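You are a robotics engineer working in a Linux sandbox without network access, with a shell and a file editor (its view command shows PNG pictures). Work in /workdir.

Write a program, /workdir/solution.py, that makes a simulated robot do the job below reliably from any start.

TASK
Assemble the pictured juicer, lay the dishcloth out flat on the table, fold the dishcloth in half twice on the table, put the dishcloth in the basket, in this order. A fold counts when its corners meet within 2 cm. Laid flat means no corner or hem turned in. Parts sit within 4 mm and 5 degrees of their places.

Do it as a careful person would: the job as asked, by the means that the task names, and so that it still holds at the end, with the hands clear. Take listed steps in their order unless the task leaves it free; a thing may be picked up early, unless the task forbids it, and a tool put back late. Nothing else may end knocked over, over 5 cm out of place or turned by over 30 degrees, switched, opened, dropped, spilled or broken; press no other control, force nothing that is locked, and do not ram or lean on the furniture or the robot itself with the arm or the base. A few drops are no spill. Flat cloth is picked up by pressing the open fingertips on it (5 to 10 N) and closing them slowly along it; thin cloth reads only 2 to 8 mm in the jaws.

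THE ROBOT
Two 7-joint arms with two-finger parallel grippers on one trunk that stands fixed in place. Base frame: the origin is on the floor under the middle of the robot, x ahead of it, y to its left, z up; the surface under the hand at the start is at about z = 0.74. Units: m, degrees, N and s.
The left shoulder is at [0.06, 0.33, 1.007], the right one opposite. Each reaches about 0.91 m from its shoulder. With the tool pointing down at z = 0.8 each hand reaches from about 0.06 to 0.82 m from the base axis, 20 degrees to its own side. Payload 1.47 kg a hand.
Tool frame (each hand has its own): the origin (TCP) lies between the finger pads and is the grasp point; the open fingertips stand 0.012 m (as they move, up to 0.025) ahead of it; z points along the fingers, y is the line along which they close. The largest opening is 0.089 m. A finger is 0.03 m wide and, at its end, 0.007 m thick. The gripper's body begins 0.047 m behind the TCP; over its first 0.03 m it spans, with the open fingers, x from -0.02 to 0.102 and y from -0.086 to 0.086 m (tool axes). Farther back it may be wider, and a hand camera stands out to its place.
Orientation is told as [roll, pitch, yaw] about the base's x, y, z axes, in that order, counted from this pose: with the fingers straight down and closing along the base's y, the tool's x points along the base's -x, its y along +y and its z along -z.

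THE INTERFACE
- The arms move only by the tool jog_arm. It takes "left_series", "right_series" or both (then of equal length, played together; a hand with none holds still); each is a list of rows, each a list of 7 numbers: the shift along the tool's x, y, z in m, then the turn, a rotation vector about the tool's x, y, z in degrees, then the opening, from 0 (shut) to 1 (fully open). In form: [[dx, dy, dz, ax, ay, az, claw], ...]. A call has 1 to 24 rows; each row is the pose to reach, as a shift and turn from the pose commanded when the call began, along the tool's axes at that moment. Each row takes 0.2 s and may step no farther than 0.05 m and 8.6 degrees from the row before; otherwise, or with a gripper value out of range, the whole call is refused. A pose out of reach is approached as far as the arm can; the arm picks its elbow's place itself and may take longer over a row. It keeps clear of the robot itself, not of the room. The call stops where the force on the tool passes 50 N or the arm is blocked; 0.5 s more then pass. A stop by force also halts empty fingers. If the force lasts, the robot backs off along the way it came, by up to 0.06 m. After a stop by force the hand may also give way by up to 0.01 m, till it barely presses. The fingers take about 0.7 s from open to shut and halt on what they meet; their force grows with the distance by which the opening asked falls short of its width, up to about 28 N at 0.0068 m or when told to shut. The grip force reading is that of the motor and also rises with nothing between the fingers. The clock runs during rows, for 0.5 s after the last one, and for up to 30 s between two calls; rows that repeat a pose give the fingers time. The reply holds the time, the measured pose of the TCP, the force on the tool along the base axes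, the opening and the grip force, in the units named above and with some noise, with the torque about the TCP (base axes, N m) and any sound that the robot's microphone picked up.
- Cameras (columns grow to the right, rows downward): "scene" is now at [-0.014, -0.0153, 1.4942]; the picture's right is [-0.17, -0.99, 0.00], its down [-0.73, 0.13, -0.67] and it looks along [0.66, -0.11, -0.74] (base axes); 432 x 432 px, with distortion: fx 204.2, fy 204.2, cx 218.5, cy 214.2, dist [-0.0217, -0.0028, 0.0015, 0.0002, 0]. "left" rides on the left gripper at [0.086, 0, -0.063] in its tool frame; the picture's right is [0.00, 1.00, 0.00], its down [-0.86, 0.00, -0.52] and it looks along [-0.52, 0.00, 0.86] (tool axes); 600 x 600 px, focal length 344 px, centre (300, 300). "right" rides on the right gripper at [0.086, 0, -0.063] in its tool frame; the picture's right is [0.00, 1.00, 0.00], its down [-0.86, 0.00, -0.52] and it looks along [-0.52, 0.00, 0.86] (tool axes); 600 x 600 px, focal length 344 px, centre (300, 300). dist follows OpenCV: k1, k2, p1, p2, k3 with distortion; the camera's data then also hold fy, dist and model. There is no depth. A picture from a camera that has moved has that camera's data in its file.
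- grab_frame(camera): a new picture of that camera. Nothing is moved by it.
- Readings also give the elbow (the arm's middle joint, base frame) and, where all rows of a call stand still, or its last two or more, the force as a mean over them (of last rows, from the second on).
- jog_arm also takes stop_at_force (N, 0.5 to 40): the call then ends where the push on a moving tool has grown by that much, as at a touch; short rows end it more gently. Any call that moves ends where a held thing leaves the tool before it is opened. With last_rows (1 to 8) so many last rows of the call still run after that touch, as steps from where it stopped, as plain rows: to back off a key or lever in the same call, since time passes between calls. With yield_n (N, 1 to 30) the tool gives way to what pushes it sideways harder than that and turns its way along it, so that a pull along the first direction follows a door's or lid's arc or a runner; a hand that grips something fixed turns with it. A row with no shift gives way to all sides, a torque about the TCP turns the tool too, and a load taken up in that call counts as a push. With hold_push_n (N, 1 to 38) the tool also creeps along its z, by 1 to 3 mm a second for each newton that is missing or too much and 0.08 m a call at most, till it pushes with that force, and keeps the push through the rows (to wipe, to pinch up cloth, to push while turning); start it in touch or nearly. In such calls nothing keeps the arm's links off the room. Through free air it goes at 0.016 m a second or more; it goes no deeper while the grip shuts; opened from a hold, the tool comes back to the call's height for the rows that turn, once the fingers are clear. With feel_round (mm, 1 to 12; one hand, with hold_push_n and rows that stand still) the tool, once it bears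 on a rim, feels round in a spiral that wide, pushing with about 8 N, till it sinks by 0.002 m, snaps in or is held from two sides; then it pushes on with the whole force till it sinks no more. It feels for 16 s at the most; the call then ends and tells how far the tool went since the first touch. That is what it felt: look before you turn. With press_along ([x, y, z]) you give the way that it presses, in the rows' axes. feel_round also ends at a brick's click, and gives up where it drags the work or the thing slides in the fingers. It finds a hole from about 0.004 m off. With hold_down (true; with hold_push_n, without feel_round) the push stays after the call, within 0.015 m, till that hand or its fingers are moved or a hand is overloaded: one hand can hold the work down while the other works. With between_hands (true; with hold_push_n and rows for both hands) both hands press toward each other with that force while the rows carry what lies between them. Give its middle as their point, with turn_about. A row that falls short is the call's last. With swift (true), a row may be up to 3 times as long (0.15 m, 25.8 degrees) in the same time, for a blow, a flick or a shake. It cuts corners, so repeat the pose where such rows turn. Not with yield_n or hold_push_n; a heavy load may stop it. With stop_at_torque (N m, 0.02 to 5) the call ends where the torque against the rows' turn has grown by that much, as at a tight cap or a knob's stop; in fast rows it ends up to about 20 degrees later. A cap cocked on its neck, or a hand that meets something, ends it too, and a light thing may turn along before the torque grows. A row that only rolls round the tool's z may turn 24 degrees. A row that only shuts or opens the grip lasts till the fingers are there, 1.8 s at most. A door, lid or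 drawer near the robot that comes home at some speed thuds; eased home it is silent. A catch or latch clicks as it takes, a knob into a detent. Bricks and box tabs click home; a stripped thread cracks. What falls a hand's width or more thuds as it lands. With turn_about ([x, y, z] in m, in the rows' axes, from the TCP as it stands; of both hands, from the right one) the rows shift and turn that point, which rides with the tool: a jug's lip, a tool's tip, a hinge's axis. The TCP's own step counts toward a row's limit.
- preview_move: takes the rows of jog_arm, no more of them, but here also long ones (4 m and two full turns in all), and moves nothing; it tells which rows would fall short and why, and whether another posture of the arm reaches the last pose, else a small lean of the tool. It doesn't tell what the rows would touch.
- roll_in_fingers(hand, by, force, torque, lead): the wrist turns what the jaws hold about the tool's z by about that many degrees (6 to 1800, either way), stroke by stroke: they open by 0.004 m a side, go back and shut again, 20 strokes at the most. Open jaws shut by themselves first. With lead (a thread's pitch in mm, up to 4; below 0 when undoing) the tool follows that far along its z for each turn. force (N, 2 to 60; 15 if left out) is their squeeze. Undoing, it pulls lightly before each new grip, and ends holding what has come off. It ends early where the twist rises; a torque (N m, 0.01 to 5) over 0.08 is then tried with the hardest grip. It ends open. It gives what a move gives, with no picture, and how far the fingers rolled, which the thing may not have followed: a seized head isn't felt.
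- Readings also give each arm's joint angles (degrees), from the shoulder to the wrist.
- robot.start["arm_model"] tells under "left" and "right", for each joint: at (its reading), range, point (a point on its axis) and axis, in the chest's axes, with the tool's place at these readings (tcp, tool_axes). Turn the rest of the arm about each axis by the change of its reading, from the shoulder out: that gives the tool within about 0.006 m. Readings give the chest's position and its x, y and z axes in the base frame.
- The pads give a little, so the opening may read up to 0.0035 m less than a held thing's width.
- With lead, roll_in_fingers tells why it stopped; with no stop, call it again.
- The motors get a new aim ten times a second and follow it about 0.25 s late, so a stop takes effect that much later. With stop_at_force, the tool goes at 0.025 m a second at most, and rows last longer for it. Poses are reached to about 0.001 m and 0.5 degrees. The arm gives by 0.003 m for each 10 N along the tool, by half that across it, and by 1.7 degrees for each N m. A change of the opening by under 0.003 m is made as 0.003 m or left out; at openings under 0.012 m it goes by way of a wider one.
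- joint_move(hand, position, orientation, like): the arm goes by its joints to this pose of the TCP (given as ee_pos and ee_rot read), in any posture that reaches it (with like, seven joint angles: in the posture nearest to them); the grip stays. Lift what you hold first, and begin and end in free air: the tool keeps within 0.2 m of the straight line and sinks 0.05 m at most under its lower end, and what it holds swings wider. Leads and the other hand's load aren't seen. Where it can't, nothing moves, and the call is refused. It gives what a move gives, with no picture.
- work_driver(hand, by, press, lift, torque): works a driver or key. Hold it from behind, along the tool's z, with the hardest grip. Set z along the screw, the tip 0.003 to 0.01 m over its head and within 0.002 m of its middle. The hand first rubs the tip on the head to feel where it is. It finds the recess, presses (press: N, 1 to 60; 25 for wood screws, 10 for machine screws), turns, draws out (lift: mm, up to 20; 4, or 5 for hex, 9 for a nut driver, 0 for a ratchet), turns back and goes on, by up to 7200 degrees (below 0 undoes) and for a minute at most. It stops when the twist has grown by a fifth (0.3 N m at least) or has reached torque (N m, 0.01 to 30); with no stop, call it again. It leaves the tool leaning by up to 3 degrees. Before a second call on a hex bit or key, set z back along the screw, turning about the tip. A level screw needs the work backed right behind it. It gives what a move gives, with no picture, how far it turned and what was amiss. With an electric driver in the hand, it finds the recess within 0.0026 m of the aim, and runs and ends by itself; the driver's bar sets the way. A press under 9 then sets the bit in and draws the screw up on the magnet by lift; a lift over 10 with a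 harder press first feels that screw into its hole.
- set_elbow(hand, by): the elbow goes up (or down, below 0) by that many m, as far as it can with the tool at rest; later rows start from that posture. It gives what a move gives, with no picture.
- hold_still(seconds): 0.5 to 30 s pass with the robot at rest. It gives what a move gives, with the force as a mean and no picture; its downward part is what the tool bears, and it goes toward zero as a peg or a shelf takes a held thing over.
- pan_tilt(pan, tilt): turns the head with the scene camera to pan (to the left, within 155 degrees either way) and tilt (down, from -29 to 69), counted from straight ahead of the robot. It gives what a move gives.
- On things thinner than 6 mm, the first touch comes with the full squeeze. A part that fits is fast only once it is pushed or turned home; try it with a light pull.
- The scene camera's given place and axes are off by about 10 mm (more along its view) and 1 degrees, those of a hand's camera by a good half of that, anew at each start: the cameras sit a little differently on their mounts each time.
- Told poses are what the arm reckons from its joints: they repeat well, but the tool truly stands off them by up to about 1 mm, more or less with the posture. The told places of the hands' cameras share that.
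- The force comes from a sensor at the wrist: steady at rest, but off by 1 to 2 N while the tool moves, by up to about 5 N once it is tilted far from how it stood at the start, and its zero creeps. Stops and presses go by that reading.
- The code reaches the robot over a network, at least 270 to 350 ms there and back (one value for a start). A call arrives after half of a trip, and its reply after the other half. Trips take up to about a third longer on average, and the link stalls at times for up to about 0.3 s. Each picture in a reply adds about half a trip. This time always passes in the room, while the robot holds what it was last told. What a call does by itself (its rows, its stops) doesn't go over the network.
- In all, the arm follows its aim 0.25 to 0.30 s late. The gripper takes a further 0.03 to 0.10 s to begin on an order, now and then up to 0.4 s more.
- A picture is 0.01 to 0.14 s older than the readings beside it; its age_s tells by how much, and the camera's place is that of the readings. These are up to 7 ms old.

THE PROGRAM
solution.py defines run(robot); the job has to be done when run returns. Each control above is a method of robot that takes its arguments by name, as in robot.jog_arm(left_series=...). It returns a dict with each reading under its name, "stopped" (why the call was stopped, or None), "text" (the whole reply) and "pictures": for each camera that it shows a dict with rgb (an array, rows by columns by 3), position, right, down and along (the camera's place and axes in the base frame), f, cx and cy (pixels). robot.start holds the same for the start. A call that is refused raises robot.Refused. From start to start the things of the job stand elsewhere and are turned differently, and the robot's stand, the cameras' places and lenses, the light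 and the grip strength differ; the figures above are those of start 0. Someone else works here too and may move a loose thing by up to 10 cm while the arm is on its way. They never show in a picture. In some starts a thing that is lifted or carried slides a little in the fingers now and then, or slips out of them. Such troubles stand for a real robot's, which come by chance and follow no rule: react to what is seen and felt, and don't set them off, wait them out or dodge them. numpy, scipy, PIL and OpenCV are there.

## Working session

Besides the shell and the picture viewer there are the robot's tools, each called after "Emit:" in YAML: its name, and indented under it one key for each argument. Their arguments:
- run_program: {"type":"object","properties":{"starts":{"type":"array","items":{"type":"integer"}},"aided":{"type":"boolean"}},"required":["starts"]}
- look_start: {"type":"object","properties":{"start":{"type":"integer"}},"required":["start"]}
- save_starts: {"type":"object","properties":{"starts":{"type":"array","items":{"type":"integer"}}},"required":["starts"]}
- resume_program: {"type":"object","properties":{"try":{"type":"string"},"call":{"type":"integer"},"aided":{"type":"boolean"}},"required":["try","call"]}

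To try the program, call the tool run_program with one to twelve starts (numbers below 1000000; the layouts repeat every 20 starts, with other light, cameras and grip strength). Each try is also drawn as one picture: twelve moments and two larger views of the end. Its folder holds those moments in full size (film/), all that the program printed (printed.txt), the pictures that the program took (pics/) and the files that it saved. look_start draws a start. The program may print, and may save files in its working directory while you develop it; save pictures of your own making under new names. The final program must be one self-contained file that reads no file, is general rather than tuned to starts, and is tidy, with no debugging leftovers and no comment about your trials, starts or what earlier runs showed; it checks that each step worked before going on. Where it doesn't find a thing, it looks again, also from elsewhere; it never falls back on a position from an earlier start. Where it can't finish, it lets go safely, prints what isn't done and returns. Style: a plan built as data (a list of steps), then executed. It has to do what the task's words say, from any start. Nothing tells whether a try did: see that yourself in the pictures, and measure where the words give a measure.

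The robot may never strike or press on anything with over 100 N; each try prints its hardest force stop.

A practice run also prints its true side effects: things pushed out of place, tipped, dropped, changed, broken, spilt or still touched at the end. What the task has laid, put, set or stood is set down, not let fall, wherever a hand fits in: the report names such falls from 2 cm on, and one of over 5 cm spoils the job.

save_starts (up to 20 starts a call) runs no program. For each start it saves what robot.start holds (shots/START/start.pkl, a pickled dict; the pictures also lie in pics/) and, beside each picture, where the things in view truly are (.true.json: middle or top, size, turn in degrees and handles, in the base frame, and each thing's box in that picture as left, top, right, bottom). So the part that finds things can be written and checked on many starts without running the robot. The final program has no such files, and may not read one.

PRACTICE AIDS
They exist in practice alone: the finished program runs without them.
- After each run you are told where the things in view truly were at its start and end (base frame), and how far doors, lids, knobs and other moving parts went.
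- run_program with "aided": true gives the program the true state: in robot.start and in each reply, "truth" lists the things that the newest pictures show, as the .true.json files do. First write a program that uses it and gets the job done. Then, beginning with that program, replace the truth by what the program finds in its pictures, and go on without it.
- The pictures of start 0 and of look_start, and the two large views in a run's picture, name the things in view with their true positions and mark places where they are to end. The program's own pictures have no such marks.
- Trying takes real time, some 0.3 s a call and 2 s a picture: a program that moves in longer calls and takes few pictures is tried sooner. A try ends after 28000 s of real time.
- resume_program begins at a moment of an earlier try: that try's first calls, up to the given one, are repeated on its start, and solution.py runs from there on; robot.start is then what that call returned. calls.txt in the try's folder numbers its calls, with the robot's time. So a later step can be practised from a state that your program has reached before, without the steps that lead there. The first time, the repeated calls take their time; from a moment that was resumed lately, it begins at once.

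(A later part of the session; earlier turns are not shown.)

```bash
cd /workdir && cat src/d_outline.py && cat src/e_cloth.py
```

```text
# ---------------------------------------------------------------- finding the cloth and the basket

CLOTH_SIZE = (0.38, 0.3)
BASKET_SIZE = np.array([0.264, 0.214])
BASKET_RIM = TABLE + 0.04
SPACING = 0.002


@dataclass(frozen=True)
class Corner:
    """A vertex of an outline, the ways that its sides run, and how true a corner it looks."""
    place: np.ndarray
    onward: np.ndarray
    backward: np.ndarray
    quality: float


class Outline:
    """The cloth's outline on the table, counter-clockwise, as all the views agree on it."""

    def __init__(self, views, centre, half=0.42, step=0.001):
        grid = Map(centre, half, step)
        reds = np.array([grid.of(view, view.colours["red"], TABLE + 0.002) for view in views])
        shown = np.array([grid.of(view, view.unhidden, TABLE + 0.002) for view in views]) > 0.9
        anywhere = (reds * shown).max(0)
        everywhere = np.where(shown, reds, 1).min(0) * shown.any(0)
        mask = (cv2.GaussianBlur(everywhere, (0, 0), 1.0) > 0.5).astype(np.uint8)
        contours = cv2.findContours(mask, cv2.RETR_EXTERNAL, cv2.CHAIN_APPROX_NONE)[0]
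        contour = max(contours, key=cv2.contourArea, default=np.zeros((1, 1, 2), np.int32))
        self.area = cv2.contourArea(contour) * step ** 2
        if self.area < 0.003:
            raise Trouble("the dishcloth is not to be seen")
        cells = contour[:, 0, ::-1]
        self.whole = bool(cv2.erode(shown.any(0).astype(np.uint8), np.ones((7, 7)))[tuple(cells.T)].all())
        parallax = cv2.distanceTransform((anywhere > 0.5).astype(np.uint8), cv2.DIST_L2, 3)
        points = np.c_[grid.origin + step * cells, step * parallax[tuple(cells.T)]]
        points = gaussian_filter1d(points, 1.5, axis=0, mode="wrap")
        run = np.r_[0, np.cumsum(np.linalg.norm(np.diff(points[:, :2], axis=0), axis=1))]
        even = np.column_stack([np.interp(np.arange(0, run[-1], SPACING), run, column) for column in points.T])
        self.points, self.raised = even[:, :2], even[:, 2]
        (x, y), sides, angle = cv2.minAreaRect(self.points.astype(np.float32))
        self.centre, self.size = np.array([x, y]), sorted(sides, reverse=True)
        self.lengthwise = toward(angle + 90 * (sides[1] > sides[0]))

    def corner(self, index):
        """Fit a corner to the outline on both sides of one of its points."""
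        lines, bend, raised = [], 0.0, 0.0
        for sense in (1, -1):
            side = (index + sense * np.arange(3, 19)) % len(self.points)
            middle = self.points[side].mean(0)
            _, spread, axes = np.linalg.svd(self.points[side] - middle)
            lines.append((middle, axes[0] * np.sign(axes[0] @ (middle - self.points[index]))))
            bend, raised = bend + spread[1] / 4, raised + self.raised[side].mean() / 2
        (first, onward), (second, backward) = lines
        skew = wrap(bearing(backward) - bearing(onward) - 90)
        place = first + onward * np.linalg.lstsq(np.c_[onward, -backward], second - first)[0][0]
        blunt = np.linalg.norm(self.points - place, axis=1).min()
        flaws = (skew / 20, bend / 0.002, blunt / 0.006, raised / 0.007)
        return Corner(place if blunt < 0.005 else self.points[index], onward, backward,
                      1 / (1 + sum(flaw ** 2 for flaw in flaws)))

    @cached_property
    def corners(self):
        """The chief vertices of the outline's hull, counter-clockwise."""
        hull = sorted(cv2.convexHull(self.points.astype(np.float32), returnPoints=False).ravel())
        while len(hull) > 3:
            here = self.points[hull]
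            before, after = np.roll(here, 1, 0) - here, np.roll(here, -1, 0) - here
            heights = (abs(before[:, 0] * after[:, 1] - before[:, 1] * after[:, 0])
                       / np.linalg.norm(after - before, axis=1))
            if heights.min() > 0.012:
                break
            del hull[np.argmin(heights)]
        return [max((self.corner((index + shift) % len(self.points)) for shift in range(-8, 9, 2)),
                    key=lambda corner: corner.quality) for index in hull]


@dataclass(frozen=True)
class Basket:
    centre: np.ndarray
    yaw: float

    def distance(self, xy):
        """How far points lie outside the rim; below zero, inside it."""
        local = (xy - self.centre) @ np.column_stack([toward(self.yaw), toward(self.yaw + 90)])
        beyond = abs(local) - BASKET_SIZE / 2 + 0.02
        return np.linalg.norm(np.maximum(beyond, 0), axis=-1) + np.minimum(beyond.max(-1), 0) - 0.02


def blend(grid, views, images, z):
    """The mean of what the views show on a grid."""
    shown = [grid.of(view, view.unhidden, z) > 0.99 for view in views]
    shown = [cv2.erode(each.astype(np.float32), np.ones((5, 5)))[..., None] for each in shown]
    return sum(each * np.atleast_3d(image) for each, image in zip(shown, images)) / (sum(shown) + 0.3)


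def find_basket(views, centre, half, step=0.003):
    """The basket, by the edges of its rim and its golden colour."""
    grid, patch = Map(centre, np.add(half, 0.18), step), Map((0, 0), 0.18, step)
    edges = blend(grid, views, [edge_field(grid.of(view, view.light, BASKET_RIM), 0.04) for view in views],
                  BASKET_RIM)
    wicker = blend(grid, views, [grid.of(view, view.colours["wicker"], BASKET_RIM) for view in views],
                   BASKET_RIM)[..., 0]
    found = []
    for yaw in range(-180, 0, 3):
        distance = Basket(np.zeros(2), yaw).distance(patch.xy).astype(np.float32)
        angle = 2 * np.arctan2(*np.gradient(distance))
        rim, inside, around = (zone.astype(np.float32) / zone.sum() for zone in (
            abs(distance + 0.004) < 0.006, abs(distance + 0.02) < 0.015, abs(distance - 0.025) < 0.01))
        score = (cv2.filter2D(edges[..., 0], -1, rim * np.cos(angle))
                 + cv2.filter2D(edges[..., 1], -1, rim * np.sin(angle))
                 + cv2.filter2D(wicker, -1, 0.5 * (inside - around)))
        found.append((float(score.max()), Basket(grid.peak(score), yaw)))
    score, basket = max(found, key=lambda each: each[0])
    log("basket", score, basket)
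    if score < 0.3:
        raise Trouble("the basket is not to be seen")
    return basket


def table_edge(views):
    """Where along x the bright top begins."""
    grid = Map((0.3, -0.25), (0.18, 0.3), 0.002)
    steps = [np.gradient(grid.of(view, view.light[..., 0].copy(), TABLE), axis=0) for view in views]
    return float(grid.xy[np.argmax(np.clip(blend(grid, views, steps, TABLE), -0.3, 0.3).sum((1, 2))), 0, 0])


# ---------------------------------------------------------------- handling the cloth

PINCH_OPENING = 0.045
PINCH_FORCE = 7
PINCH_PITCHES = (0, 6, -6, 12, -12, 18, -18)
PINCH_INSETS = (0.016, 0.028, 0.04, 0.055)
FLAP = 0.042
JUICER_SHAPE = ((0.095, TABLE + 0.11), (0.068, TABLE + 0.15), (0.03, TABLE + 0.18))
HANG_HEIGHT = TABLE + 0.39


class Slip(Trouble):
    """The cloth has left a hand."""


@dataclass(frozen=True)
class Pinch:
    """A spot on a hem and the way from there into the cloth."""
    place: np.ndarray
    inward: np.ndarray


class Cloth:
    """The dishcloth, its basket, and both hands' work on them."""

    def __init__(self, body, juicer):
        self.body, self.juicer = body, juicer
        self.outline = self.basket = self.edge = None

    # Looking

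    def search(self):
        """Find the cloth, the basket and the table's edge from high above."""
        self.body.park("left")
        views = survey(self.body, "right", CLOTH_SURVEY)
        self.basket = find_basket(views, (0.75, -0.3), (0.22, 0.25))
        self.edge = table_edge(views)
        self.outline = Outline(views, (0.45, -0.3), step=0.002)

    def look(self):
        """Measure the cloth's outline from two sides, with the left hand out of the way."""
        body = self.body
        if body.aim["left"][1] < 0.3:
            body.park("left")
        for _ in range(3):
            stations = [viewpoint(np.r_[self.outline.centre + (-0.1, aside), TABLE], 0.46, 180, slant)
                        for aside, slant in ((-0.08, 15), (0.08, 31))]
            self.outline = Outline(body.survey("right", map(body.arms["right"].nearest, stations)),
                                   self.outline.centre)
            log("look", SPY.outline(self.outline))
            if self.outline.whole:
                return self.outline
        raise Trouble("the dishcloth is not to be seen as a whole")

    def corner_below(self, hand, corner):
        """A corner as the hovering hand sees it, or None if it is no longer about there."""
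        try:
            near = Outline([self.body.look(hand)], corner.place, half=0.1).corners
        except Trouble:
            return None
        seen = min(near, key=lambda each: length(each.place - corner.place))
        log("below", hand, corner.place, seen.place, round(seen.quality, 2), SPY.cloth())
        if length(seen.place - corner.place) > 0.04 or seen.onward @ corner.onward < 0.7:
            return None
        return seen

    # Pinching

    def clearance(self, tool, opening):
        """The hand's distance from the juicer and the basket."""
        points = hand_points(tool, opening)
        radial = np.linalg.norm(points[:, :2] - self.juicer.seen[STAND].foot[:2], axis=1)
        gaps = [np.maximum(radial - radius, points[:, 2] - top) for radius, top in JUICER_SHAPE]
        gaps.append(np.maximum(self.basket.distance(points[:, :2]), points[:, 2] - BASKET_RIM - 0.005))
        return float(np.min(gaps))

    def pinch_pose(self, hand, pinches, yaw, depth=0.003):
        """The pose for the first pinch that the hand has room and reach for, or None.

        The outer finger stands `depth` inside the hem, and the yaw is near the given one.
        """
        arm = self.body.arms[hand]
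        for pinch, pitch in itertools.product(pinches, PINCH_PITCHES):
            closing = yaw + wrap(bearing(across(pinch.inward)) - yaw, 180)
            tool = tips_at(pinch.place + (depth + PINCH_OPENING / 2) * pinch.inward,
                           TABLE + FINGER_WIDTH / 2 * abs(toward(pitch)[1]), closing, pitch * toward(closing),
                           PINCH_OPENING)
            if (self.clearance(tool, PINCH_OPENING) > 0.005 and not arm.strain(tool)
                    and not arm.strain(shifted(tool, z=0.08)) and self.body.reaches(hand, tool)):
                return tool
        return None

    def corner_pose(self, hand, corner, yaw, depth=0.003):
        """The pose for pinching the side of a corner that runs most nearly along the yaw."""
        hem, side = sorted((corner.onward, corner.backward), key=lambda way: -abs(way @ toward(yaw)))
        inward = across(hem) * np.sign(across(hem) @ side)
        return self.pinch_pose(hand, [Pinch(corner.place + inset * hem, inward) for inset in PINCH_INSETS],
                               yaw, depth)

    def hover(self, hand, tool, elbow_out=0.0):
        body, level = self.body, self.juicer.level()
        if elbow_out:
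            body.swing(hand, body.arms[hand].nearest(at_height(tool, level + 0.05)), elbow_out)
        body.travel(hand, shifted(tool, z=0.08), level, PINCH_OPENING)

    def pinch(self, hand, tool):
        """Press the open fingertips on the cloth and close them; tell whether they hold it."""
        body = self.body
        body.move(hand, shifted(tool, z=0.04), shifted(tool, z=0.012), step=0.02)
        down = body.aim[hand]
        openings = [PINCH_OPENING] * 7 + list(np.linspace(PINCH_OPENING, 0, 12))
        body.move(hand, *(np.r_[down, each] for each in openings), wait=2, hold_push_n=PINCH_FORCE,
                  press_along=(-UP @ axes_of(down)).tolist())
        for _ in range(2):
            if not body.move(hand, np.r_[shifted(tool, z=0.015), 0], wait=1):
                break
        log("pinched", hand, body.width(hand), SPY.cloth())
        if not self.holds(hand):
            body.grip(hand, PINCH_OPENING)
            body.move(hand, shifted(tool, z=0.08))
        return self.holds(hand)

    def holds(self, hand):
        return self.body.opening[hand] == 0 and 0.0007 < self.body.width(hand) < 0.02

    def take_corner(self, hand, corner, yaw, elbow_out=0.0):
        """Look at a corner from close by and pinch it; tell whether the hand holds it."""
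        self.hover(hand, self.corner_pose(hand, corner, yaw), elbow_out)
        for depth in (0.003, 0.009, 0.0):
            corner = self.corner_below(hand, corner)
            tool = corner and self.corner_pose(hand, corner, yaw, depth)
            if tool is None:
                return False
            if self.pinch(hand, tool):
                return True
        return False

    # Carrying

    def tips(self, hand):
        """The place of the shut fingertips and the hand's yaw."""
        tool = self.body.aim[hand]
        return np.r_[tool[:3] + tip_ahead(0.0) * axes_of(tool)[:, 2], tool[5]]

    def holding_pose(self, hand, spot):
        """The pose for fingertips at (x, y, z, yaw); one behind the other, the hands lean apart."""
        apart = ramp(spot[3], 90, 160) * ramp(spot[2], TABLE + 0.06, TABLE + 0.28)
        lean = (0, -60 * ramp(-spot[1], 0.02, 0.35)) if hand == "left" else (15, 22)
        return self.body.arms[hand].leaning(spot[:2], *spot[2:], apart * np.array(lean))

    def carry(self, ways, **options):
        """Lead the fingertips that hold the cloth through places (x, y, z, yaw)."""
        self.body.follow({hand: [self.holding_pose(hand, spot) for spot in way] for hand, way in ways.items()},
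                         **options)
        if not all(map(self.holds, ways)) or "left the tool" in str(self.body.reading["stopped"]):
            raise Slip("the dishcloth has slipped from a hand")

    def carry_hem(self, span, way, **options):
        """Lead the middle of the hem that both hands hold through places (x, y, z, yaw)."""
        self.carry({hand: [np.r_[spot[:2] + offset * toward(spot[3]), spot[2:]] for spot in way]
                    for hand, offset in zip(HANDS, (span / 2, -span / 2))}, **options)

    def release(self, hands, opening=0.03):
        """Open the fingers a little and draw them up from the cloth."""
        body = self.body
        body.follow({hand: [np.r_[body.aim[hand], opening]] for hand in hands}, wait=2)
        log("opened", SPY.cloth())
        body.follow({hand: [shifted(body.aim[hand], z=0.06)] for hand in hands}, step=0.015)
        log("released", SPY.cloth())

    # Spreading

    def place(self):
        """The near left corner of the place where the cloth is to lie."""
        return np.array([self.edge + 0.022, min(self.juicer.seen[STAND].foot[1] - 0.12, -0.1)])

    def best_side(self):
        """The two corners that most surely share a hem, by hand, and the hands' yaw for it."""
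        corners = self.outline.corners

        def merit(pair):
            apart = length(pair[0].place - pair[1].place)
            return pair[0].quality * pair[1].quality * ramp(apart, 0.13, 0.2) * ramp(apart, 0.43, 0.39)
        left, right = sorted(max(zip(corners, corners[1:] + corners[:1]), key=merit),
                             key=lambda corner: corner.place @ toward(-45))
        return {"left": left, "right": right}, bearing(right.place - left.place) + 180

    def hang(self):
        """Lift the cloth by both hands and draw its hem taut; tell how far apart they are."""
        left, right = self.tips("left"), self.tips("right")
        yaw = np.clip(bearing(right - left) + 180, 90, 160)
        span, middle = min(length((right - left)[:2]), 0.3), np.r_[self.place() + (0.17, -0.12), HANG_HEIGHT, yaw]
        self.carry_hem(span, [np.r_[(left + right)[:2] / 2, TABLE + 0.1, bearing(right - left) + 180], middle],
                       step=0.03, wait=3)
        log("hung", SPY.cloth())
        self.carry_hem(0.42, [middle], stop_at_force=3, step=0.01)
        span = length(self.tips("right")[:3] - self.tips("left")[:3]) - 0.006
        log("stretched", span, SPY.cloth())
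        return span

    def laying_way(self, end, way, drop, drag, power=1.45):
        """Places from which hanging cloth comes to lie behind hands that move along `way` to `end`."""
        angles = np.linspace(0, math.pi / 2, 15)
        behind = np.r_[drop + drag, (drop + min(drag, 0)) * (1 - np.sin(angles) ** (2 / power))][int(drag <= 0):]
        height = np.r_[drop, drop * abs(np.cos(angles)) ** (2 / power)][int(drag <= 0):]
        return [end + np.r_[-back * way, up, 0] for back, up in zip(behind, height)]

    def shake_out(self):
        """Take the cloth by the two best corners, let it hang and lay it down again."""
        corners, yaw = self.best_side()
        if not self.take_corner("right", corners["right"], yaw, elbow_out=0.16):
            return
        self.body.move("right", self.body.arms["right"].leaning(self.tips("right")[:2], TABLE + 0.035,
                                                                self.tips("right")[3], np.array([0, 25])))
        if not self.take_corner("left", corners["left"], yaw):
            return self.release(HANDS)
        span, corner = self.hang(), self.place()
        if span < 0.31:
            end = np.r_[corner + (CLOTH_SIZE[1] / 2, -FLAP), TABLE + 0.006, 180]
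            ways = (self.laying_way(end, toward(90), CLOTH_SIZE[0] - FLAP, drag)
                    for drag in np.arange(0.1, -0.1, -0.01))
        else:
            end = np.r_[corner + (FLAP, -CLOTH_SIZE[0] / 2), TABLE + 0.006, 90]
            ways = (self.laying_way(end, toward(180), CLOTH_SIZE[1] - FLAP, drag)
                    for drag in np.arange(0.06, -0.1, -0.01))
        for way in ways:
            first = way[0] + np.r_[span / 2 * toward(end[3]), 0.04, 0]
            if not self.body.arms["left"].strain(self.holding_pose("left", first)):
                break
        self.carry_hem(span, [way[0] + (0, 0, 0.03, 0)], step=0.03, wait=4)
        log("over", way[0], SPY.cloth())
        self.carry_hem(span, way[1:], step=0.045)
        log("laid", SPY.cloth())
        self.release(HANDS)
```

```bash
cd /workdir && cat dev/build.sh dev/hook.py dev/x3.py && ls dev src runs
```

```text
#!/bin/bash
# build.sh [experiment file]: with a file, a practice build; without, the final program
cd /workdir
if [ -n "$1" ]; then cat src/*.py dev/hook.py "$1" > solution.py; else cat src/*.py | grep -v '^ *log(' > solution.py; fi
python3 -m py_compile solution.py && rm -rf __pycache__


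# ---- practice-only logging ----
import pickle, time, traceback, sys
np.set_printoptions(precision=4, suppress=True, linewidth=200)
LOG = open("log.txt", "w", buffering=1)
NAMES={'stand':'juicer stand','cup':'juice cup','strainer':'pip strainer','sieve':'pulp sieve','lime cone':'lime cone','lemon cone':'lemon cone','dome':'dust dome','grip':'dome grip'}
def log(*a): print(' '.join(map(str,a)).replace('np.float64','').replace('array','').replace('Sighting',''), file=LOG)
class Spy:
    def __init__(s, robot):
        s._r = robot; s.start = robot.start; s.Refused = robot.Refused; s.n = 0; s.truth = {}; s.t = 0; s.hist=[]; s.t0=time.time(); s.note(robot.start)
    def note(s, r):
        for t in r.get('truth') or []: s.truth[t['name']] = t
        if r.get('truth'): s.hist.append((s.n, r['truth'], {k:v for k,v in r.items() if k.endswith(('ee_pos','ee_rot','width','time_s'))}))
    def __getattr__(s, name):
        f = getattr(s._r, name)
        def call(**kw):
            try: r = f(**kw)
            except s.Refused as e:
                s.n += 1; log(f'  #{s.n} {name} REFUSED', e); raise
            s.n += 1; s.note(r); s.t = r.get('time_s', s.t)
            if name == 'grab_frame': log(f'  #{s.n} pic', kw['camera']); return r
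            hs = [h for h in HANDS if h + '_series' in kw or kw.get('hand') == h] or ['left']
            o = {k: v for k, v in kw.items() if k not in ('left_series', 'right_series', 'position', 'orientation', 'like', 'hand', 'press_along')}
            extra = [l.replace('out of reach, approached as far as the arm can', 'OOR') for l in r['text'].split('\n') if not l.startswith(('left_', 'right_', 'time_s', 'chest', 'head', 'truth')) and l.strip() and 'all rows' not in l.lower() and 'joints allow' not in l]
            log(f'  #{s.n} {s.t} {name[:5]}', len(kw.get(hs[0] + '_series', [])), o or '', *[f"{h[0]} {r[h+'_ee_pos']} {r[h+'_ee_rot']} F{r.get(h+'_mean force', r[h+'_wrist_force'])} w{r[h+'_grip_width']}" for h in hs], 'STOP ' + r['stopped'].split('; the commanded')[0].replace('the force on the tool changed by as much as was asked','force') if r['stopped'] else '', ' | '.join(l for l in extra if not (r['stopped'] and l[:15] in r['stopped']))[:300], {k:v for k,v in r.items() if k not in s.start and k not in ('truth','stopped','text') and 'mean' not in k and 'allow' not in k and 'stopped' not in k and 'reach' not in k and k!='heard'} or '')
            return r
        return call
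    def foot(s, part):
        t = s.truth.get(NAMES[part.name])
        if not t: return None
        c = np.array([*t['centre'][:2], t['foot_top_z'][0]])
        if part.name == 'cup': c[:2] -= 0.018 * toward(t['yaw'])
        return c, t['tilt'], t['yaw']
def run(robot):
    global SPY
    SPY = Spy(robot)
    try: experiment(SPY)
    except Exception:
        log(traceback.format_exc()); print(traceback.format_exc().strip().split('\n')[-1][:200])
    finally:
        pickle.dump(SPY.hist, open('truth.pkl', 'wb'))
        if BODIES: pickle.dump(BODIES[0].cameras, open('cameras.pkl', 'wb'))
        log('wall', round(time.time() - SPY.t0), 'sim', SPY.t)
BODIES = []
_init = Body.__init__
def _init2(self, robot): _init(self, robot); BODIES.append(self)
Body.__init__ = _init2
def _cloth(s):
    t = s.truth.get('dishcloth')
    return t and ('CLOTH', t['own_corners'], t['lies_open'], t['top_z'])
def _outline(s, o):
    return ('OUT area %.4f whole %d size %.3f %.3f' % (o.area, o.whole, *o.size), [(*np.round(c.place, 3).tolist(), round(float(c.quality), 2)) for c in o.corners], s.cloth())
Spy.cloth, Spy.outline = _cloth, _outline
def fake_juicer(robot, b):
    J = Juicer(b); t = robot.truth['juicer stand']
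    J.seen[STAND] = Sighting(np.r_[t['centre'][:2], TABLE]); J.level = lambda: 0.973
    return J
STANDS = [[0.383, -0.042], [0.458, 0.15], [0.43, 0.047], [0.431, 0.0], [0.409, 0.132], [0.329, 0.007], [0.442, -0.045], [0.309, -0.029], [0.386, 0.048], [0.295, 0.149], [0.317, 0.143], [0.308, -0.037], [0.337, -0.003], [0.338, 0.189], [0.407, -0.016], [0.445, 0.125], [0.491, 0.149], [0.384, 0.125], [0.344, 0.033], [0.413, 0.077]]
def layout_index(robot):
    return int(np.argmin(np.linalg.norm(np.array(STANDS) - robot.truth['juicer stand']['centre'][:2], axis=1)))
def real_juicer(robot, b):
    J = Juicer(b); J.search(); J.true_up(); J.level = lambda: 0.973
    return J
def experiment(robot):
    b = Body(robot); C = Cloth(b, real_juicer(robot, b))
    C.search(); C.look(); C.shake_out(); C.look()
dev:
build.sh
cache
cal.py
caps.py
col.py
crop.py
cs.py
data.py
ends.py
env.py
hook.py
jsum.py
k1.py
layouts.py
lg.py
lib0.py
mont.py
pr.sh
prof.py
prof2.py
prof3.py
sec.sh
slides.py
t1.py
t2.py
t_cal.py
t_cal2.py
t_cal3.py
t_find.py
t_heap.py
t_ik.py
t_lay.py
t_reach.py
t_sup.py
x1.py
x2.py
x3.py
x4.py

runs:
002_start2
003_start0
004_start9
005_start9
006_start9
007_start0
007_start14
007_start16
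007_start3
007_start5
007_start7
008_start3
009_start3
010_start3
011_start20
011_start21
011_start22
011_start24
011_start26
011_start28
011_start29
011_start31
011_start34
011_start36
012_start21
012_start29
012_start31
013_start21
013_start29
013_start31
014_start21
014_start24
014_start25
014_start26
014_start27
014_start28
014_start29
014_start30
014_start34
014_start38
015_start20
015_start21
015_start22
015_start24
015_start26
015_start28
015_start29
015_start31
016_start21
016_start22
016_start23
016_start24
016_start25
016_start28
016_start29
016_start33
016_start35
016_start36
017_start20
017_start21
017_start22
017_start24
017_start26
017_start28
017_start29
017_start31

src:
a_base.py
b_parts.py
c_juicer.py
d_outline.py
e_cloth.py
```

```bash
cd /workdir && cat src/c_juicer.py && cat dev/caps.py dev/cs.py dev/ends.py dev/env.py dev/layouts.py
```

```text
# ---------------------------------------------------------------- assembling the juicer

@dataclass(frozen=True)
class Fitting:
    """How a part is taken and where it sits.

    The fingertips reach down to `tips` over its foot and `aside` from its axis, around a
    spot `width` thick.  Seated, its foot is `seat` over the foot of `base`, the part that
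    centres it, and has `play` to either side.  It wedges in over the last `taper` of the way.
    """
    part: Part
    base: Part
    seat: float
    tips: float
    width: float
    aside: float = 0.0
    play: float = 0.0
    taper: float = 0.0
    clicks: bool = False


CUP_TAPER = 4.5
HANDLE_BEARING = -90.0
PITCHES = (0, 7, -7, 14, -14)
PART_SURVEY = (((0.45, 0.3), 0.46, 40, 31), ((0.48, 0.25), 0.42, 90, 10), ((0.45, 0.35), 0.42, 180, 0),
               ((0.5, 0.1), 0.46, 180, -20), ((0.45, 0.15), 0.42, 260, 10))
CLOTH_SURVEY = (((0.45, -0.3), 0.42, 180, 0), ((0.6, -0.15), 0.47, 180, -25), ((0.5, -0.1), 0.42, 100, 10),
                ((0.5, -0.15), 0.42, 260, 10), ((0.55, -0.1), 0.48, 320, 31))


def survey(body, hand, stations):
    return body.survey(hand, [viewpoint((*xy, TABLE), *rest) for xy, *rest in stations])


def hand_points(tool, opening):
    """Points on the outside of the fingers and under the gripper's body."""
    body = itertools.product(np.linspace(-0.02, 0.102, 7), np.linspace(-0.05, 0.05, 5), [-0.047])
    return np.vstack([*finger_points(opening), *body]) @ axes_of(tool).T + tool[:3]


def carried(tool, start, end, twist=0.0):
    """The tool pose that takes a held part from one sighting to another, twisted on its axis."""
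    change = end.axes @ turn(twist * UP) @ start.axes.T
    return pose_of(end.foot + change @ (tool[:3] - start.foot), change @ axes_of(tool))


class Juicer:
    """The parts, where they were last seen, and the left hand's work on them."""

    def __init__(self, body):
        self.body = body
        self.seen, self.homes, self.stack, self.views = {}, {}, [STAND], []
        self.handle = HANDLE_BEARING

    # Looking

    def search(self):
        """Find the stand and the loose parts from high above."""
        self.body.park("right")
        self.views, taken = survey(self.body, "left", PART_SURVEY), []
        for part in PARTS:
            if part is STAND or part not in self.stack:
                seen = scan_rings(part, self.views, np.array([0.5, 0.22, TRAY]), (0.3, 0.44), 0.002, taken)
                log("search", part.name, seen, SPY.foot(part))
                if seen.score > 0.5 or part not in self.seen:
                    taken.append((seen.foot, part.radius))
                    self.note(part, replace(seen, foot=np.r_[seen.foot[:2], support(part, self.views, seen)]))

    def note(self, part, seen):
        """Remember where a part is; the parts that are assembled move together."""
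        shift = np.r_[(seen.foot - self.seen.get(part, seen).foot)[:2], 0]
        if part in self.stack and length(shift) > 0.004:
            for other in self.stack:
                self.seen[other] = replace(self.seen[other], foot=self.seen[other].foot + shift)
        self.seen[part] = seen
        if self.is_loose(part):
            self.homes[part] = seen

    def is_loose(self, part):
        return self.seen[part].foot[2] < TRAY + 0.002

    def from_above(self, part, rolls=(0, 45, -45, 90, -90)):
        """A picture from as straight above a part as the arm can get."""
        body, target = self.body, self.seen[part].foot + part.height * UP
        inward = body.arms["left"].heading(target) + 180
        for slant, roll in itertools.product((0, 15, 30), rolls):
            tool = viewpoint(target, 0.19, inward + roll, slant)
            if body.reaches("left", tool, at_height(tool, max(tool[2], self.level()))):
                self.travel(tool, FULL_OPENING)
                return body.look("left")
        raise Trouble(f"the {part.name} is out of reach")

    def true_up(self):
        """Shift the left camera's mount so that the stand is seen in one place from all sides."""
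        terms, feet = [], []
        for roll in (100, -100, 0):
            view = self.from_above(STAND, (roll, roll / 2, 0))
            seen = fit_rings(STAND, [view], scan_rings(STAND, [view], self.seen[STAND].foot, 0.008))
            terms.append(np.c_[np.eye(2), -view.axes[:2, :2]])
            feet.append(seen.foot[:2] - self.seen[STAND].foot[:2])
        terms, feet = np.vstack([*terms, np.diag([0, 0, 0.2, 0.2])]), np.r_[np.ravel(feet), np.zeros(4)]
        answer = np.linalg.lstsq(terms, feet)[0]
        log("true_up", answer, terms @ answer - feet)
        if abs(terms @ answer - feet).max() < 0.001:
            self.body.cameras["left"][0][:2] += answer[2:]

    def locate(self, part):
        """Measure a part from above; look farther afield if it has gone."""
        for _ in range(4):
            view, foot = self.from_above(part), self.seen[part].foot
            near = scan_rings(part, [view], foot, 0.008)
            log("locate", part.name, near, SPY.foot(part))
            if near.score > 0.58:
                self.note(part, fit_rings(part, [view], near))
                return view
            taken = [(seen.foot, other.radius) for other, seen in self.seen.items()
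                     if other is not part and not (part in self.stack and other in self.stack)]
            far = scan_rings(part, [view], foot, 0.14, 0.002, taken)
            log("  far", far)
            if far.score < 0.55:
                self.search()
            elif part in self.stack:
                self.note(part, far)
            else:
                self.note(part, replace(far, foot=np.r_[far.foot[:2], support(part, [view], far)]))
        raise Trouble(f"the {part.name} is not to be seen standing anywhere")

    # Moving

    def top(self, parts):
        return max(self.seen[part].foot[2] + part.height for part in parts)

    def level(self):
        """The height at which the empty hand clears all parts."""
        return self.top(self.seen) + 0.06

    def travel(self, goal, opening=None, hanging=0.0):
        """Take the left hand to a pose, over all the parts on the way."""
        self.body.travel("left", goal, self.level() + hanging, opening)

    def clearance(self, part, tool, opening):
        points, least = hand_points(tool, opening), 0.015
        for other, seen in self.seen.items():
            if other is not part:
                radius = 0.092 if other is CUP else other.radius
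                beside = np.linalg.norm(points[:, :2] - seen.foot[:2], axis=1) - radius
                least = min(least, np.maximum(beside, points[:, 2] - seen.foot[2] - other.height).min())
        return least

    def grasps(self, fitting, views):
        """Ways to take an upright part, as (side, yaw, lean, yaw at its seat)."""
        part, level = fitting.part, np.zeros(2)
        if part is CUP:
            handle = handle_bearing(views, self.seen[part])
            return [(handle + 180, handle + flip, toward(handle) * CUP_TAPER, HANDLE_BEARING + flip)
                    for flip in (-90, 90)]
        if part is SIEVE:
            tab = tab_bearing(views, self.seen[part])
            return [(side, side, level, self.handle + 180) for side in (tab, tab + 180)]
        return [(0, yaw, level, self.handle + 180) for yaw in range(0, 360, 15)]

    def choose_grasp(self, fitting, views, opening):
        """The reachable grasp with the most room, and the hand's yaw at the part's seat."""
        part, arm, choices = fitting.part, self.body.arms["left"], []
        for (side, yaw, lean, seat_yaw), pitch in itertools.product(self.grasps(fitting, views), PITCHES):
            tips = fitting.tips + FINGER_WIDTH / 2 * abs(toward(pitch)[1])
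            tool = tips_at(fitting.aside * toward(side), tips, yaw, lean + pitch * toward(yaw), fitting.width)
            tool = carried(tool, Sighting(np.zeros(3)), self.seen[part])
            rolls = abs(arm.roll(tool)) + abs(arm.roll(pose(self.seen[STAND].foot, 0, seat_yaw)))
            camera_to_leaflet = max(0.3, -toward(yaw)[0]) * (part is SIEVE)
            merit = (self.clearance(part, tool, opening) - 0.02 * camera_to_leaflet - 1e-5 * rolls
                     - 0.001 * abs(pitch))
            choices.append((merit, tool, seat_yaw))
        for _, tool, seat_yaw in sorted(choices, key=lambda choice: -choice[0]):
            if self.body.reaches("left", tool, at_height(tool, self.level() + fitting.tips)):
                return tool, seat_yaw
        raise Trouble(f"the {part.name} is out of reach")

    def holds(self, fitting):
        return -0.0033 < self.body.width("left") - fitting.width < 0.0022

    def let_go(self, fitting, seen):
        body = self.body
        body.grip("left", fitting.width + 0.008, rows=2)
        self.seen[fitting.part] = seen
        body.move("left", at_height(body.aim["left"], seen.foot[2] + fitting.part.height + 0.045))

    def take(self, fitting):
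        """Grasp a part and lift it; tell how it is held, or None if that has not worked."""
        body, part = self.body, fitting.part
        above = self.locate(part)
        seen, opening = self.seen[part], fitting.width + (0.022 if fitting.width < 0.02 else 0.014)
        tool, _ = self.choose_grasp(fitting, [above, *self.views], opening)
        self.travel(at_height(tool, seen.foot[2] + part.height + 0.085), FULL_OPENING)
        slanted = body.look("left")
        again = fit_rings(part, [slanted], seen)
        log("take", seen, again, SPY.foot(part))
        if again.score < 0.4 or length(again.foot - seen.foot) > 0.004:
            return None
        tool, seat_yaw = self.choose_grasp(fitting, [above, slanted], opening)
        body.settle("left", np.r_[at_height(tool, max(tool[2], seen.foot[2] + part.height + 0.034)), opening])
        if body.move("left", tool, stop_at_force=6):
            return None
        body.grip("left", 0, rows=4)
        if not self.holds(fitting):
            body.grip("left", opening)
            return None
        grasp = body.tool("left")
        if not fitting.aside:
            closing = axes_of(grasp)[:, 1]
            seen = replace(seen, foot=seen.foot - closing * (closing @ (seen.foot - grasp[:3])))
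        log("held", seen, SPY.foot(part))
        body.move("left", shifted(body.aim["left"], z=0.02), step=0.01)
        return grasp, seen, seat_yaw

    def seat_of(self, fitting):
        """Where a part belongs: on its base, and as near the stand's axis as its play allows."""
        foot = self.seen[fitting.base].foot + fitting.seat * UP
        off = (self.seen[STAND].foot - foot)[:2]
        return Sighting(foot + np.r_[unit(off) * min(length(off), fitting.play), 0])

    def lower(self, seat, force=4):
        """Lower the held part till it bears; tell how far short of its seat that is."""
        self.body.move("left", shifted(seat, z=-0.008), stop_at_force=force, step=0.003)
        return self.body.tool("left")[2] - seat[2]

    def insert(self, fitting, seat):
        """Lower the held part into its seat, feeling for it if it lands on a rim."""
        body, slack = self.body, 0.004 if fitting.clicks else 0.0025
        short = self.lower(seat)
        log("touch", round(short * 1000, 1), SPY.foot(fitting.part), SPY.foot(fitting.base))
        if slack < short < fitting.taper and self.holds(fitting):
            short = self.lower(seat, force=9)
            log("pushed", round(short * 1000, 1), SPY.foot(fitting.part), SPY.foot(fitting.base))
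        if slack < short < 0.03 and self.holds(fitting):
            body.move("left", body.aim["left"], wait=3, hold_push_n=9, feel_round=5)
            body.move("left", shifted(body.aim["left"], z=0.003))
            short = self.lower(at_height(body.aim["left"], seat[2]))
            log("felt", round(short * 1000, 1), SPY.foot(fitting.part), SPY.foot(fitting.base))
        return -0.004 < short < slack and self.holds(fitting)

    def put(self, fitting, grasp, held, seat_yaw):
        """Set the held part in its seat, or back where it stood if it does not go in."""
        body, goal = self.body, self.seat_of(fitting)
        seat = carried(grasp, held, goal, seat_yaw - grasp[5])
        over = shifted(seat, z=self.top(self.stack) - goal.foot[2] + 0.022)
        self.travel(over, hanging=fitting.tips)
        body.settle("left", over)
        if self.holds(fitting) and self.insert(fitting, seat):
            self.let_go(fitting, goal)
            return True
        if self.holds(fitting):
            home = self.homes[fitting.part]
            back = carried(grasp, held, home)
            self.travel(shifted(back, z=0.035), hanging=fitting.tips + 0.015)
            self.lower(back)
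            self.let_go(fitting, home)
        return False

    def press(self, fitting):
        """Press a part home with the shut fingertips; tell whether it is home."""
        body, seen = self.body, self.seen[fitting.part]
        tool = tips_at(seen.foot, seen.foot[2] + fitting.part.height, body.aim["left"][5])
        for force in (28, 36):
            self.travel(shifted(tool, z=0.03), 0.0)
            body.settle("left", shifted(tool, z=0.01))
            body.move("left", shifted(tool, z=-0.016), stop_at_force=force, step=0.002)
            clicked, short = body.heard_click(), body.tool("left")[2] - tool[2]
            log("press", round(short * 1000, 1), clicked, SPY.foot(fitting.part))
            body.move("left", shifted(tool, z=0.02))
            if clicked:
                return True
        return abs(short) < 0.002

    def sits(self, fitting):
        """Whether the part is seen level in its place."""
        part, goal = fitting.part, self.seen[fitting.base].foot + fitting.seat * UP
        view = self.from_above(part)
        seen = self.seen[part] = fit_rings(part, [view], scan_rings(part, [view], goal, 0.012))
        log("sits", seen, SPY.foot(part), "\n   fit5", fit_rings(part, [view], seen, 5))
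        if part is CUP:
            self.handle = handle_bearing([view], seen)
        if part in (SIEVE, LIME, LEMON):
            strainer = fit_rings(STRAINER, [view], self.seen[STRAINER])
            log("   strainer", strainer, SPY.foot(STRAINER))
            self.note(STRAINER, strainer)
            goal[:2] = strainer.foot[:2]
        return seen.score > 0.5 and length(seen.foot - goal) < 0.004

    def fit(self, fitting):
        """Put one part on the juicer."""
        log("=====", fitting.part.name)
        for attempt in range(6):
            if (attempt or fitting.base is STAND) and self.is_loose(fitting.part):
                self.locate(self.stack[-1])
            taken = self.take(fitting)
            if (taken and self.put(fitting, *taken) and (not fitting.clicks or self.press(fitting))
                    and self.sits(fitting)):
                self.stack.append(fitting.part)
                return
            log("RETRY", SPY.foot(fitting.part))
        raise Trouble(f"the {fitting.part.name} does not sit in its place")


FITTINGS = (
    Fitting(CUP, STAND, seat=0.016, tips=0.05, width=0.0056, aside=0.0507, taper=0.009),
    Fitting(STRAINER, CUP, seat=0.063, tips=0.006, width=0.01, play=0.001),
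    Fitting(SIEVE, STRAINER, seat=0.004, tips=0.007, width=0.004, aside=0.03, play=0.0005),
    Fitting(LIME, STRAINER, seat=0.004, tips=0.005, width=0.038, clicks=True),
    Fitting(LEMON, LIME, seat=0.0, tips=0.005, width=0.058),
    Fitting(DOME, STRAINER, seat=0.016, tips=0.0555, width=0.012, play=0.001),
    Fitting(GRIP, DOME, seat=0.0545, tips=0.006, width=0.029, clicks=True),
)
def chain(A,angles):
    axes, shift, points, hinges = np.eye(3), np.zeros(3), [], []
    for point, hinge, step in zip(A.points, A.hinges, turn(A.hinges * (np.array(angles) - A.angles)[:, None])):
        points.append(axes @ point + shift); hinges.append(axes@hinge)
        axes = axes @ step; shift = points[-1] - axes @ point
    return np.array(points), axes @ A.tcp + shift, axes @ A.axes, np.array(hinges)
def links(A,angles):
    P,tcp,ax,H=chain(A,angles); z=ax[:,2]
    top=tcp-A.wrist_back*z
    return {'col':(P[0]-[0,0,.3],P[0]),'up':(P[0],P[3]),'fore':(P[3],P[5]),'wr':(P[5],top),'hand':(top,tcp-0.06*z),'cam':(tcp-0.1*z,tcp+ax@CAMERA_PLACE),'fing':(tcp-0.06*z,tcp)}
def segd(a,b):
    t=np.linspace(0,1,25)[:,None]; p=a[0]+t*(a[1]-a[0]); q=b[0]+t*(b[1]-b[0])
    return np.linalg.norm(p[:,None]-q[None],axis=2).min()
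def gaps(AL,AR,ql,qr):
    L,R=links(AL,ql),links(AR,qr)
    return sorted((round(float(segd(a,b)),3),n,m) for n,a in L.items() for m,b in R.items())
"""cs.py RUN [pattern]: key lines of all starts"""
import sys,re,glob
pat=sys.argv[2] if len(sys.argv)>2 else r'^(pinched|stretched|over|laid|released|below)|OOR|REFUSED|Trouble|Slip|Error|left the tool'
for d in sorted(glob.glob(f'/workdir/runs/{int(sys.argv[1]):03d}_start*')):
    print('==',d.split('start')[1]); n=0
    for l in open(d+'/log.txt'):
        m=re.match(r'  #(\d+)',l)
        if m: n=m[1]
        if not re.search(pat,l): continue
        l=l.rstrip()
        if m: l=re.sub(r'\[[^\]]*\] F\[[^\]]*\] ','',l)
        if l.startswith(('pinched','below')) and len(sys.argv)<4: l=l.split("('CLOTH")[0]
        l=re.sub(r'(\d\.\d{4})\d+',r'\1',l)
        l=l.replace(', ',' ').replace("'",'').replace('[0.','[.').replace(' 0.',' .').replace('-0.','-.').replace('jog_a','j').replace(' .741]',']').replace('CLOTH ','')
        print('' if m else f'@{n}',re.sub(' +',' ',l)[:230])
"""ends.py RUN [index=-1] [starts..]: top-down crops of a right-camera picture of each start"""
exec(open('/workdir/dev/env.py').read())
run=int(sys.argv[1]); idx=[int(i) for i in sys.argv[2].split(',')] if len(sys.argv)>2 else [-1]; ims=[]
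for d in sorted(glob.glob(f'/workdir/runs/{run:03d}_start*')):
    if len(sys.argv)>3 and d.split('start')[1] not in sys.argv[3:]: continue
    F=files(d,'right'); cam=camera(d,'right')
    for i in idx:
        try: V=[View(load(F[j]),*cam) for j in (i-1,i)]
        except IndexError: continue
        try: O=Outline(V,(0.45,-0.3))
        except Trouble: continue
        half=max(0.15,O.size[0]*0.62); im=draw_outline(O,V[0],half=half,step=half/200)
        cv2.putText(im,'%s %s %.3f %.3fx%.3f'%(d.split('start')[1],os.path.basename(F[i])[:3],O.area,*O.size),(5,16),0,.55,(255,255,255),2); ims.append(im)
sheet(ims,cols=4,size=380)
import glob, json, os, pickle, sys, time
for _f in sorted(glob.glob('/workdir/src/*.py')): exec(compile(open(_f).read(),_f,'exec'))
def log(*a): pass
class SPY:
    foot=staticmethod(lambda p:None)
np.set_printoptions(precision=4,suppress=True,linewidth=170)
def load(f):
    p={k:(np.array(v) if isinstance(v,list) else v) for k,v in json.load(open(f[:-4]+'.json')).items()}
    p['rgb']=np.ascontiguousarray(cv2.imread(f)[:,:,::-1]); return p
def files(d,h): return [f for f in sorted(glob.glob(d+f'/pics/*_{h}.png'),key=lambda s:int(os.path.basename(s).split('_')[0])) if not os.path.basename(f).startswith('000_')]
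def camera(d,h,n=5):
    if os.path.exists(d+'/cameras.pkl'):
        c=pickle.load(open(d+'/cameras.pkl','rb'))
        if h in c: return c[h]
    c=f'/workdir/dev/cache/{os.path.basename(d)}_{h}.pkl'
    if not os.path.exists(c):
        pics=[load(f) for f in files(d,h)[:n]]; pickle.dump((fit_mount(pics),colour_cast(pics)),open(c,'wb'))
    return pickle.load(open(c,'rb'))
def views(d,h):
    c=camera(d,h); return [View(load(f),*c) for f in files(d,h)]
def sheet(ims,out='/workdir/v/m.png',cols=4,size=None):
    ims=[np.ascontiguousarray(i if i.ndim==3 else np.dstack([i]*3)).astype(np.uint8) for i in ims]
    if size: ims=[cv2.resize(i,(size,int(size*i.shape[0]/i.shape[1])),interpolation=cv2.INTER_AREA if size<i.shape[1] else cv2.INTER_CUBIC) for i in ims]
    H=max(i.shape[0] for i in ims); W=max(i.shape[1] for i in ims)
    ims=[np.pad(i,((0,H-i.shape[0]),(0,W-i.shape[1]),(0,0))) for i in ims]
    cols=min(cols,len(ims))
    while len(ims)%cols: ims.append(ims[0]*0)
    cv2.imwrite(out,np.vstack([np.hstack(ims[i:i+cols]) for i in range(0,len(ims),cols)])[:,:,::-1])
NAMES={'stand':'juicer stand','cup':'juice cup','strainer':'pip strainer','sieve':'pulp sieve','lime':'lime cone','lemon':'lemon cone','dome':'dust dome','grip':'dome grip'}
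def true_foot(t):
    c=np.array([*t['centre'][:2],t['foot_top_z'][0]])
    if t['name']=='juice cup': c[:2]-=0.018*toward(t['yaw'])
    return c

def truth0(d):
    T={}
    for n,tr,*_ in pickle.load(open(d+'/truth.pkl','rb')):
        for t in tr: T.setdefault(t['name'],t)
    return T
KEY={p:NAMES[p.name.split()[0]] for p in PARTS}
if os.path.exists('/workdir/v/m.png'): os.remove('/workdir/v/m.png')
def draw_outline(O,view,half=0.25,step=0.0012,truth=None,centre=None):
    g=Map(O.centre if centre is None else centre,half,step); im=np.clip(g.of(view,view.rgb,0.742)[::-1,::-1]*1.25,0,255).astype(np.uint8).copy()
    P=lambda p:tuple(int(round(v)) for v in (g.xy.shape[0]-1-(np.array(p[:2])-g.origin)/g.step)[::-1])
    for p,r in zip(O.points,O.raised): cv2.circle(im,P(p),0,(255,255,0) if r<0.004 else (0,0,255),-1)
    for c in O.corners:
        cv2.line(im,P(c.place),P(c.place+.03*c.onward),(0,255,0),1); cv2.line(im,P(c.place),P(c.place+.03*c.backward),(255,255,255),1); cv2.putText(im,'%.2f'%c.quality,P(c.place),0,.5,(0,0,0),2)
    for i,c in enumerate(truth or []): cv2.circle(im,P(c),3,(0,255,255),1)
    return im
import json,glob,numpy as np,pickle
def layout(s):
    T={}
    for f in glob.glob(f'/workdir/shots/{s%20}/pics/*.true.json'):
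        j=json.load(open(f))
        for t in (j if isinstance(j,list) else j.get('things',j.get('truth'))): T.setdefault(t['name'],t)
    return T
_l=layout
def layout(s):
    T=_l(s)
    if 'linen tray' not in T:
        T['linen tray']=T.get('basket') or {5:{'top':[0.793,-0.354,0.745],'yaw':-73}}.get(s%20) or print('no basket',s) or {'top':[.9,-.3,0],'yaw':-90}
    return T
```

```bash
cd /workdir && python3 dev/cs.py 017 | cut -c1-260 | head -60; ls runs/017_start22; tail -5 runs/017_start22/calls.txt; wc -l src/*.py; nproc
```

```text
== 20
@41 below right [ .5067 -.3998] [ .5015 -.398 ] .67 
@44 pinched right .0026 
@48 below left [ .3302 -.2658] [ .3316 -.2664] .79 
@51 pinched left .0023 
@53 stretched .2397 ([[.484 -.344 1.114] [.479 -.359 .78] [.251 -.184 .791] [.27 -.193 1.112]] .06 1.15)
@54 over [ .356 -.56 1.084 180. ] ([[.482 -.546 1.099] [.48 -.539 .767] [.194 -.549 .782] [.217 -.567 1.095]] .1 1.125)
@55 laid ([[.475 -.186] [.489 -.535 .744] [.2 -.525 .742] [.216 -.183]] .87 .77)
@57 released ([[.473 -.171] [.489 -.535 .744] [.2 -.525 .742] [.227 -.154]] .9 .77)
== 21
@41 below right [ .6739 -.2502] [ .6741 -.2495] .82 
@44 pinched right .0029 
@48 below left [ .4644 -.0955] [ .4569 -.0906] .87 
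@51 pinched left .0029 
@53 stretched .2616 ([[.651 -.298 1.119] [.621 -.306 .781] [.389 -.138 .785] [.408 -.127 1.111]] .05 1.146)
@54 over [ .506 -.52 1.084 180. ] ([[.651 -.511 1.107] [.623 -.507 .767] [.334 -.522 .78] [.358 -.53 1.096]] .1 1.128)
@55 laid ([[.649 -.129] [.63 -.477 .742] [.34 -.466 .743] [.355 -.122]] .87 .77)
@57 released ([[.643 -.107] [.63 -.477 .742] [.34 -.466 .743] [.368 -.092]] .91 .771)
== 22
@41 below right [ .6232 -.237 ] [ .6218 -.2372] .49 
@44 pinched right .01 
@48 below left [ .4178 -.1031] [ .4108 -.1032] .91 
@51 pinched left .0032 
@53 stretched .2500 ([[.608 -.303 1.132] [.59 -.304 .777] [.34 -.158 .784] [.363 -.143 1.109]] .08 1.146)
@54 over [ .458 -.54 1.084 180. ] ([[.608 -.545 1.121] [.587 -.532 .762] [.297 -.539 .778] [.321 -.551 1.092]] .08 1.135)
@55 laid ([[.612 -.14 .753] [.589 -.487 .742] [.299 -.467 .749] [.322 -.128]] .89 .768)
@57 released ([[.611 -.138] [.589 -.487 .742] [.299 -.467 .749] [.333 -.107]] .91 .762)
== 24
@40 below right [ .5451 -.1545] [ .5455 -.1539] .56 
@43 pinched right .0025 
@47 below left [ .3258 -.1007] [ .3281 -.1003] .9 
@50 pinched left .0029 
@52 stretched .2956 ([[.487 -.222 .984] [.589 -.289 .945] [.439 -.232 .874] [.272 -.163 1.108]] .17 1.143)
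@53 over [ .406 -.56 1.084 180. ] ([[.48 -.548 .957] [.581 -.59 .934] [.416 -.585 .852] [.243 -.572 1.096]] .16 1.125)
@54 laid ([[.493 -.144] [.558 -.259] [.418 -.323 .743] [.244 -.127]] .49 .791)
@56 released ([[.498 -.14] [.558 -.258] [.418 -.323 .743] [.249 -.113]] .52 .783)
== 26
@41 below right [ .6066 -.4219] [ .6047 -.4202] .57 
@44 pinched right .0029 
@48 below left [ .3963 -.2963] [ .3927 -.2958] .89 
@51 pinched left .0025 
@53 stretched .2304 ([[.585 -.349 1.125] [.588 -.321 .955] [.532 -.309 .842] [.361 -.214 1.126]] .14 1.141)
@54 over [ .456 -.534 1.084 180. ] ([[.58 -.534 1.112] [.587 -.527 .931] [.505 -.538 .821] [.324 -.535 1.107]] .15 1.124)
@55 laid ([[.582 -.207 .744] [.574 -.307] [.513 -.397 .765] [.323 -.2 .747]] .31 .795)
@57 released ([[.587 -.211] [.573 -.314] [.506 -.4 .764] [.323 -.192]] .32 .797)
== 28
@40 below right [ .5203 -.2396] [ .5222 -.2404] .79 
@43 pinched right .0027 
@47 below left [ .3027 -.0879] [ .2997 -.0882] .91 
@50 pinched left .0027 
@52 stretched .2625 ([[.505 -.295 1.12] [.48 -.305 .782] [.24 -.146 .782] [.258 -.132 1.11]] .06 1.146)
@53 over [ .358 -.56 1.084 180. ] ([[.504 -.552 1.107] [.482 -.543 .768] [.193 -.553 .777] [.21 -.569 1.094]] .1 1.129)
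@54 laid ([[.5 -.132] [.49 -.475 .742] [.2 -.468] [.209 -.122]] .87 .77)
@56 released ([[.496 -.124] [.49 -.475 .742] [.2 -.468] [.218 -.092]] .9 .772)
== 29
@41 below right [ .5163 -.1681] [ .5082 -.1681] .26 
@44 pinched right .0022 
@47 below left [ .3368 -.009 ] [ .3329 -.0078] .84 
@50 pinched left .0033 
@52 stretched .2533 ([[.502 -.317 1.116] [.47 -.323 .781] [.26 -.133 .784] [.283 -.124 1.111]] .07 1.143)
calls.txt
cameras.pkl
film
film.png
log.txt
pics
printed.txt
solution.py
truth.pkl
61 150.9 s joint_move
62 152.8 s jog_arm
63 153.1 s grab_frame
64 155.9 s joint_move
65 156.2 s grab_frame
  508 src/a_base.py
  166 src/b_parts.py
  315 src/c_juicer.py
  127 src/d_outline.py
  236 src/e_cloth.py
 1352 total
2
```

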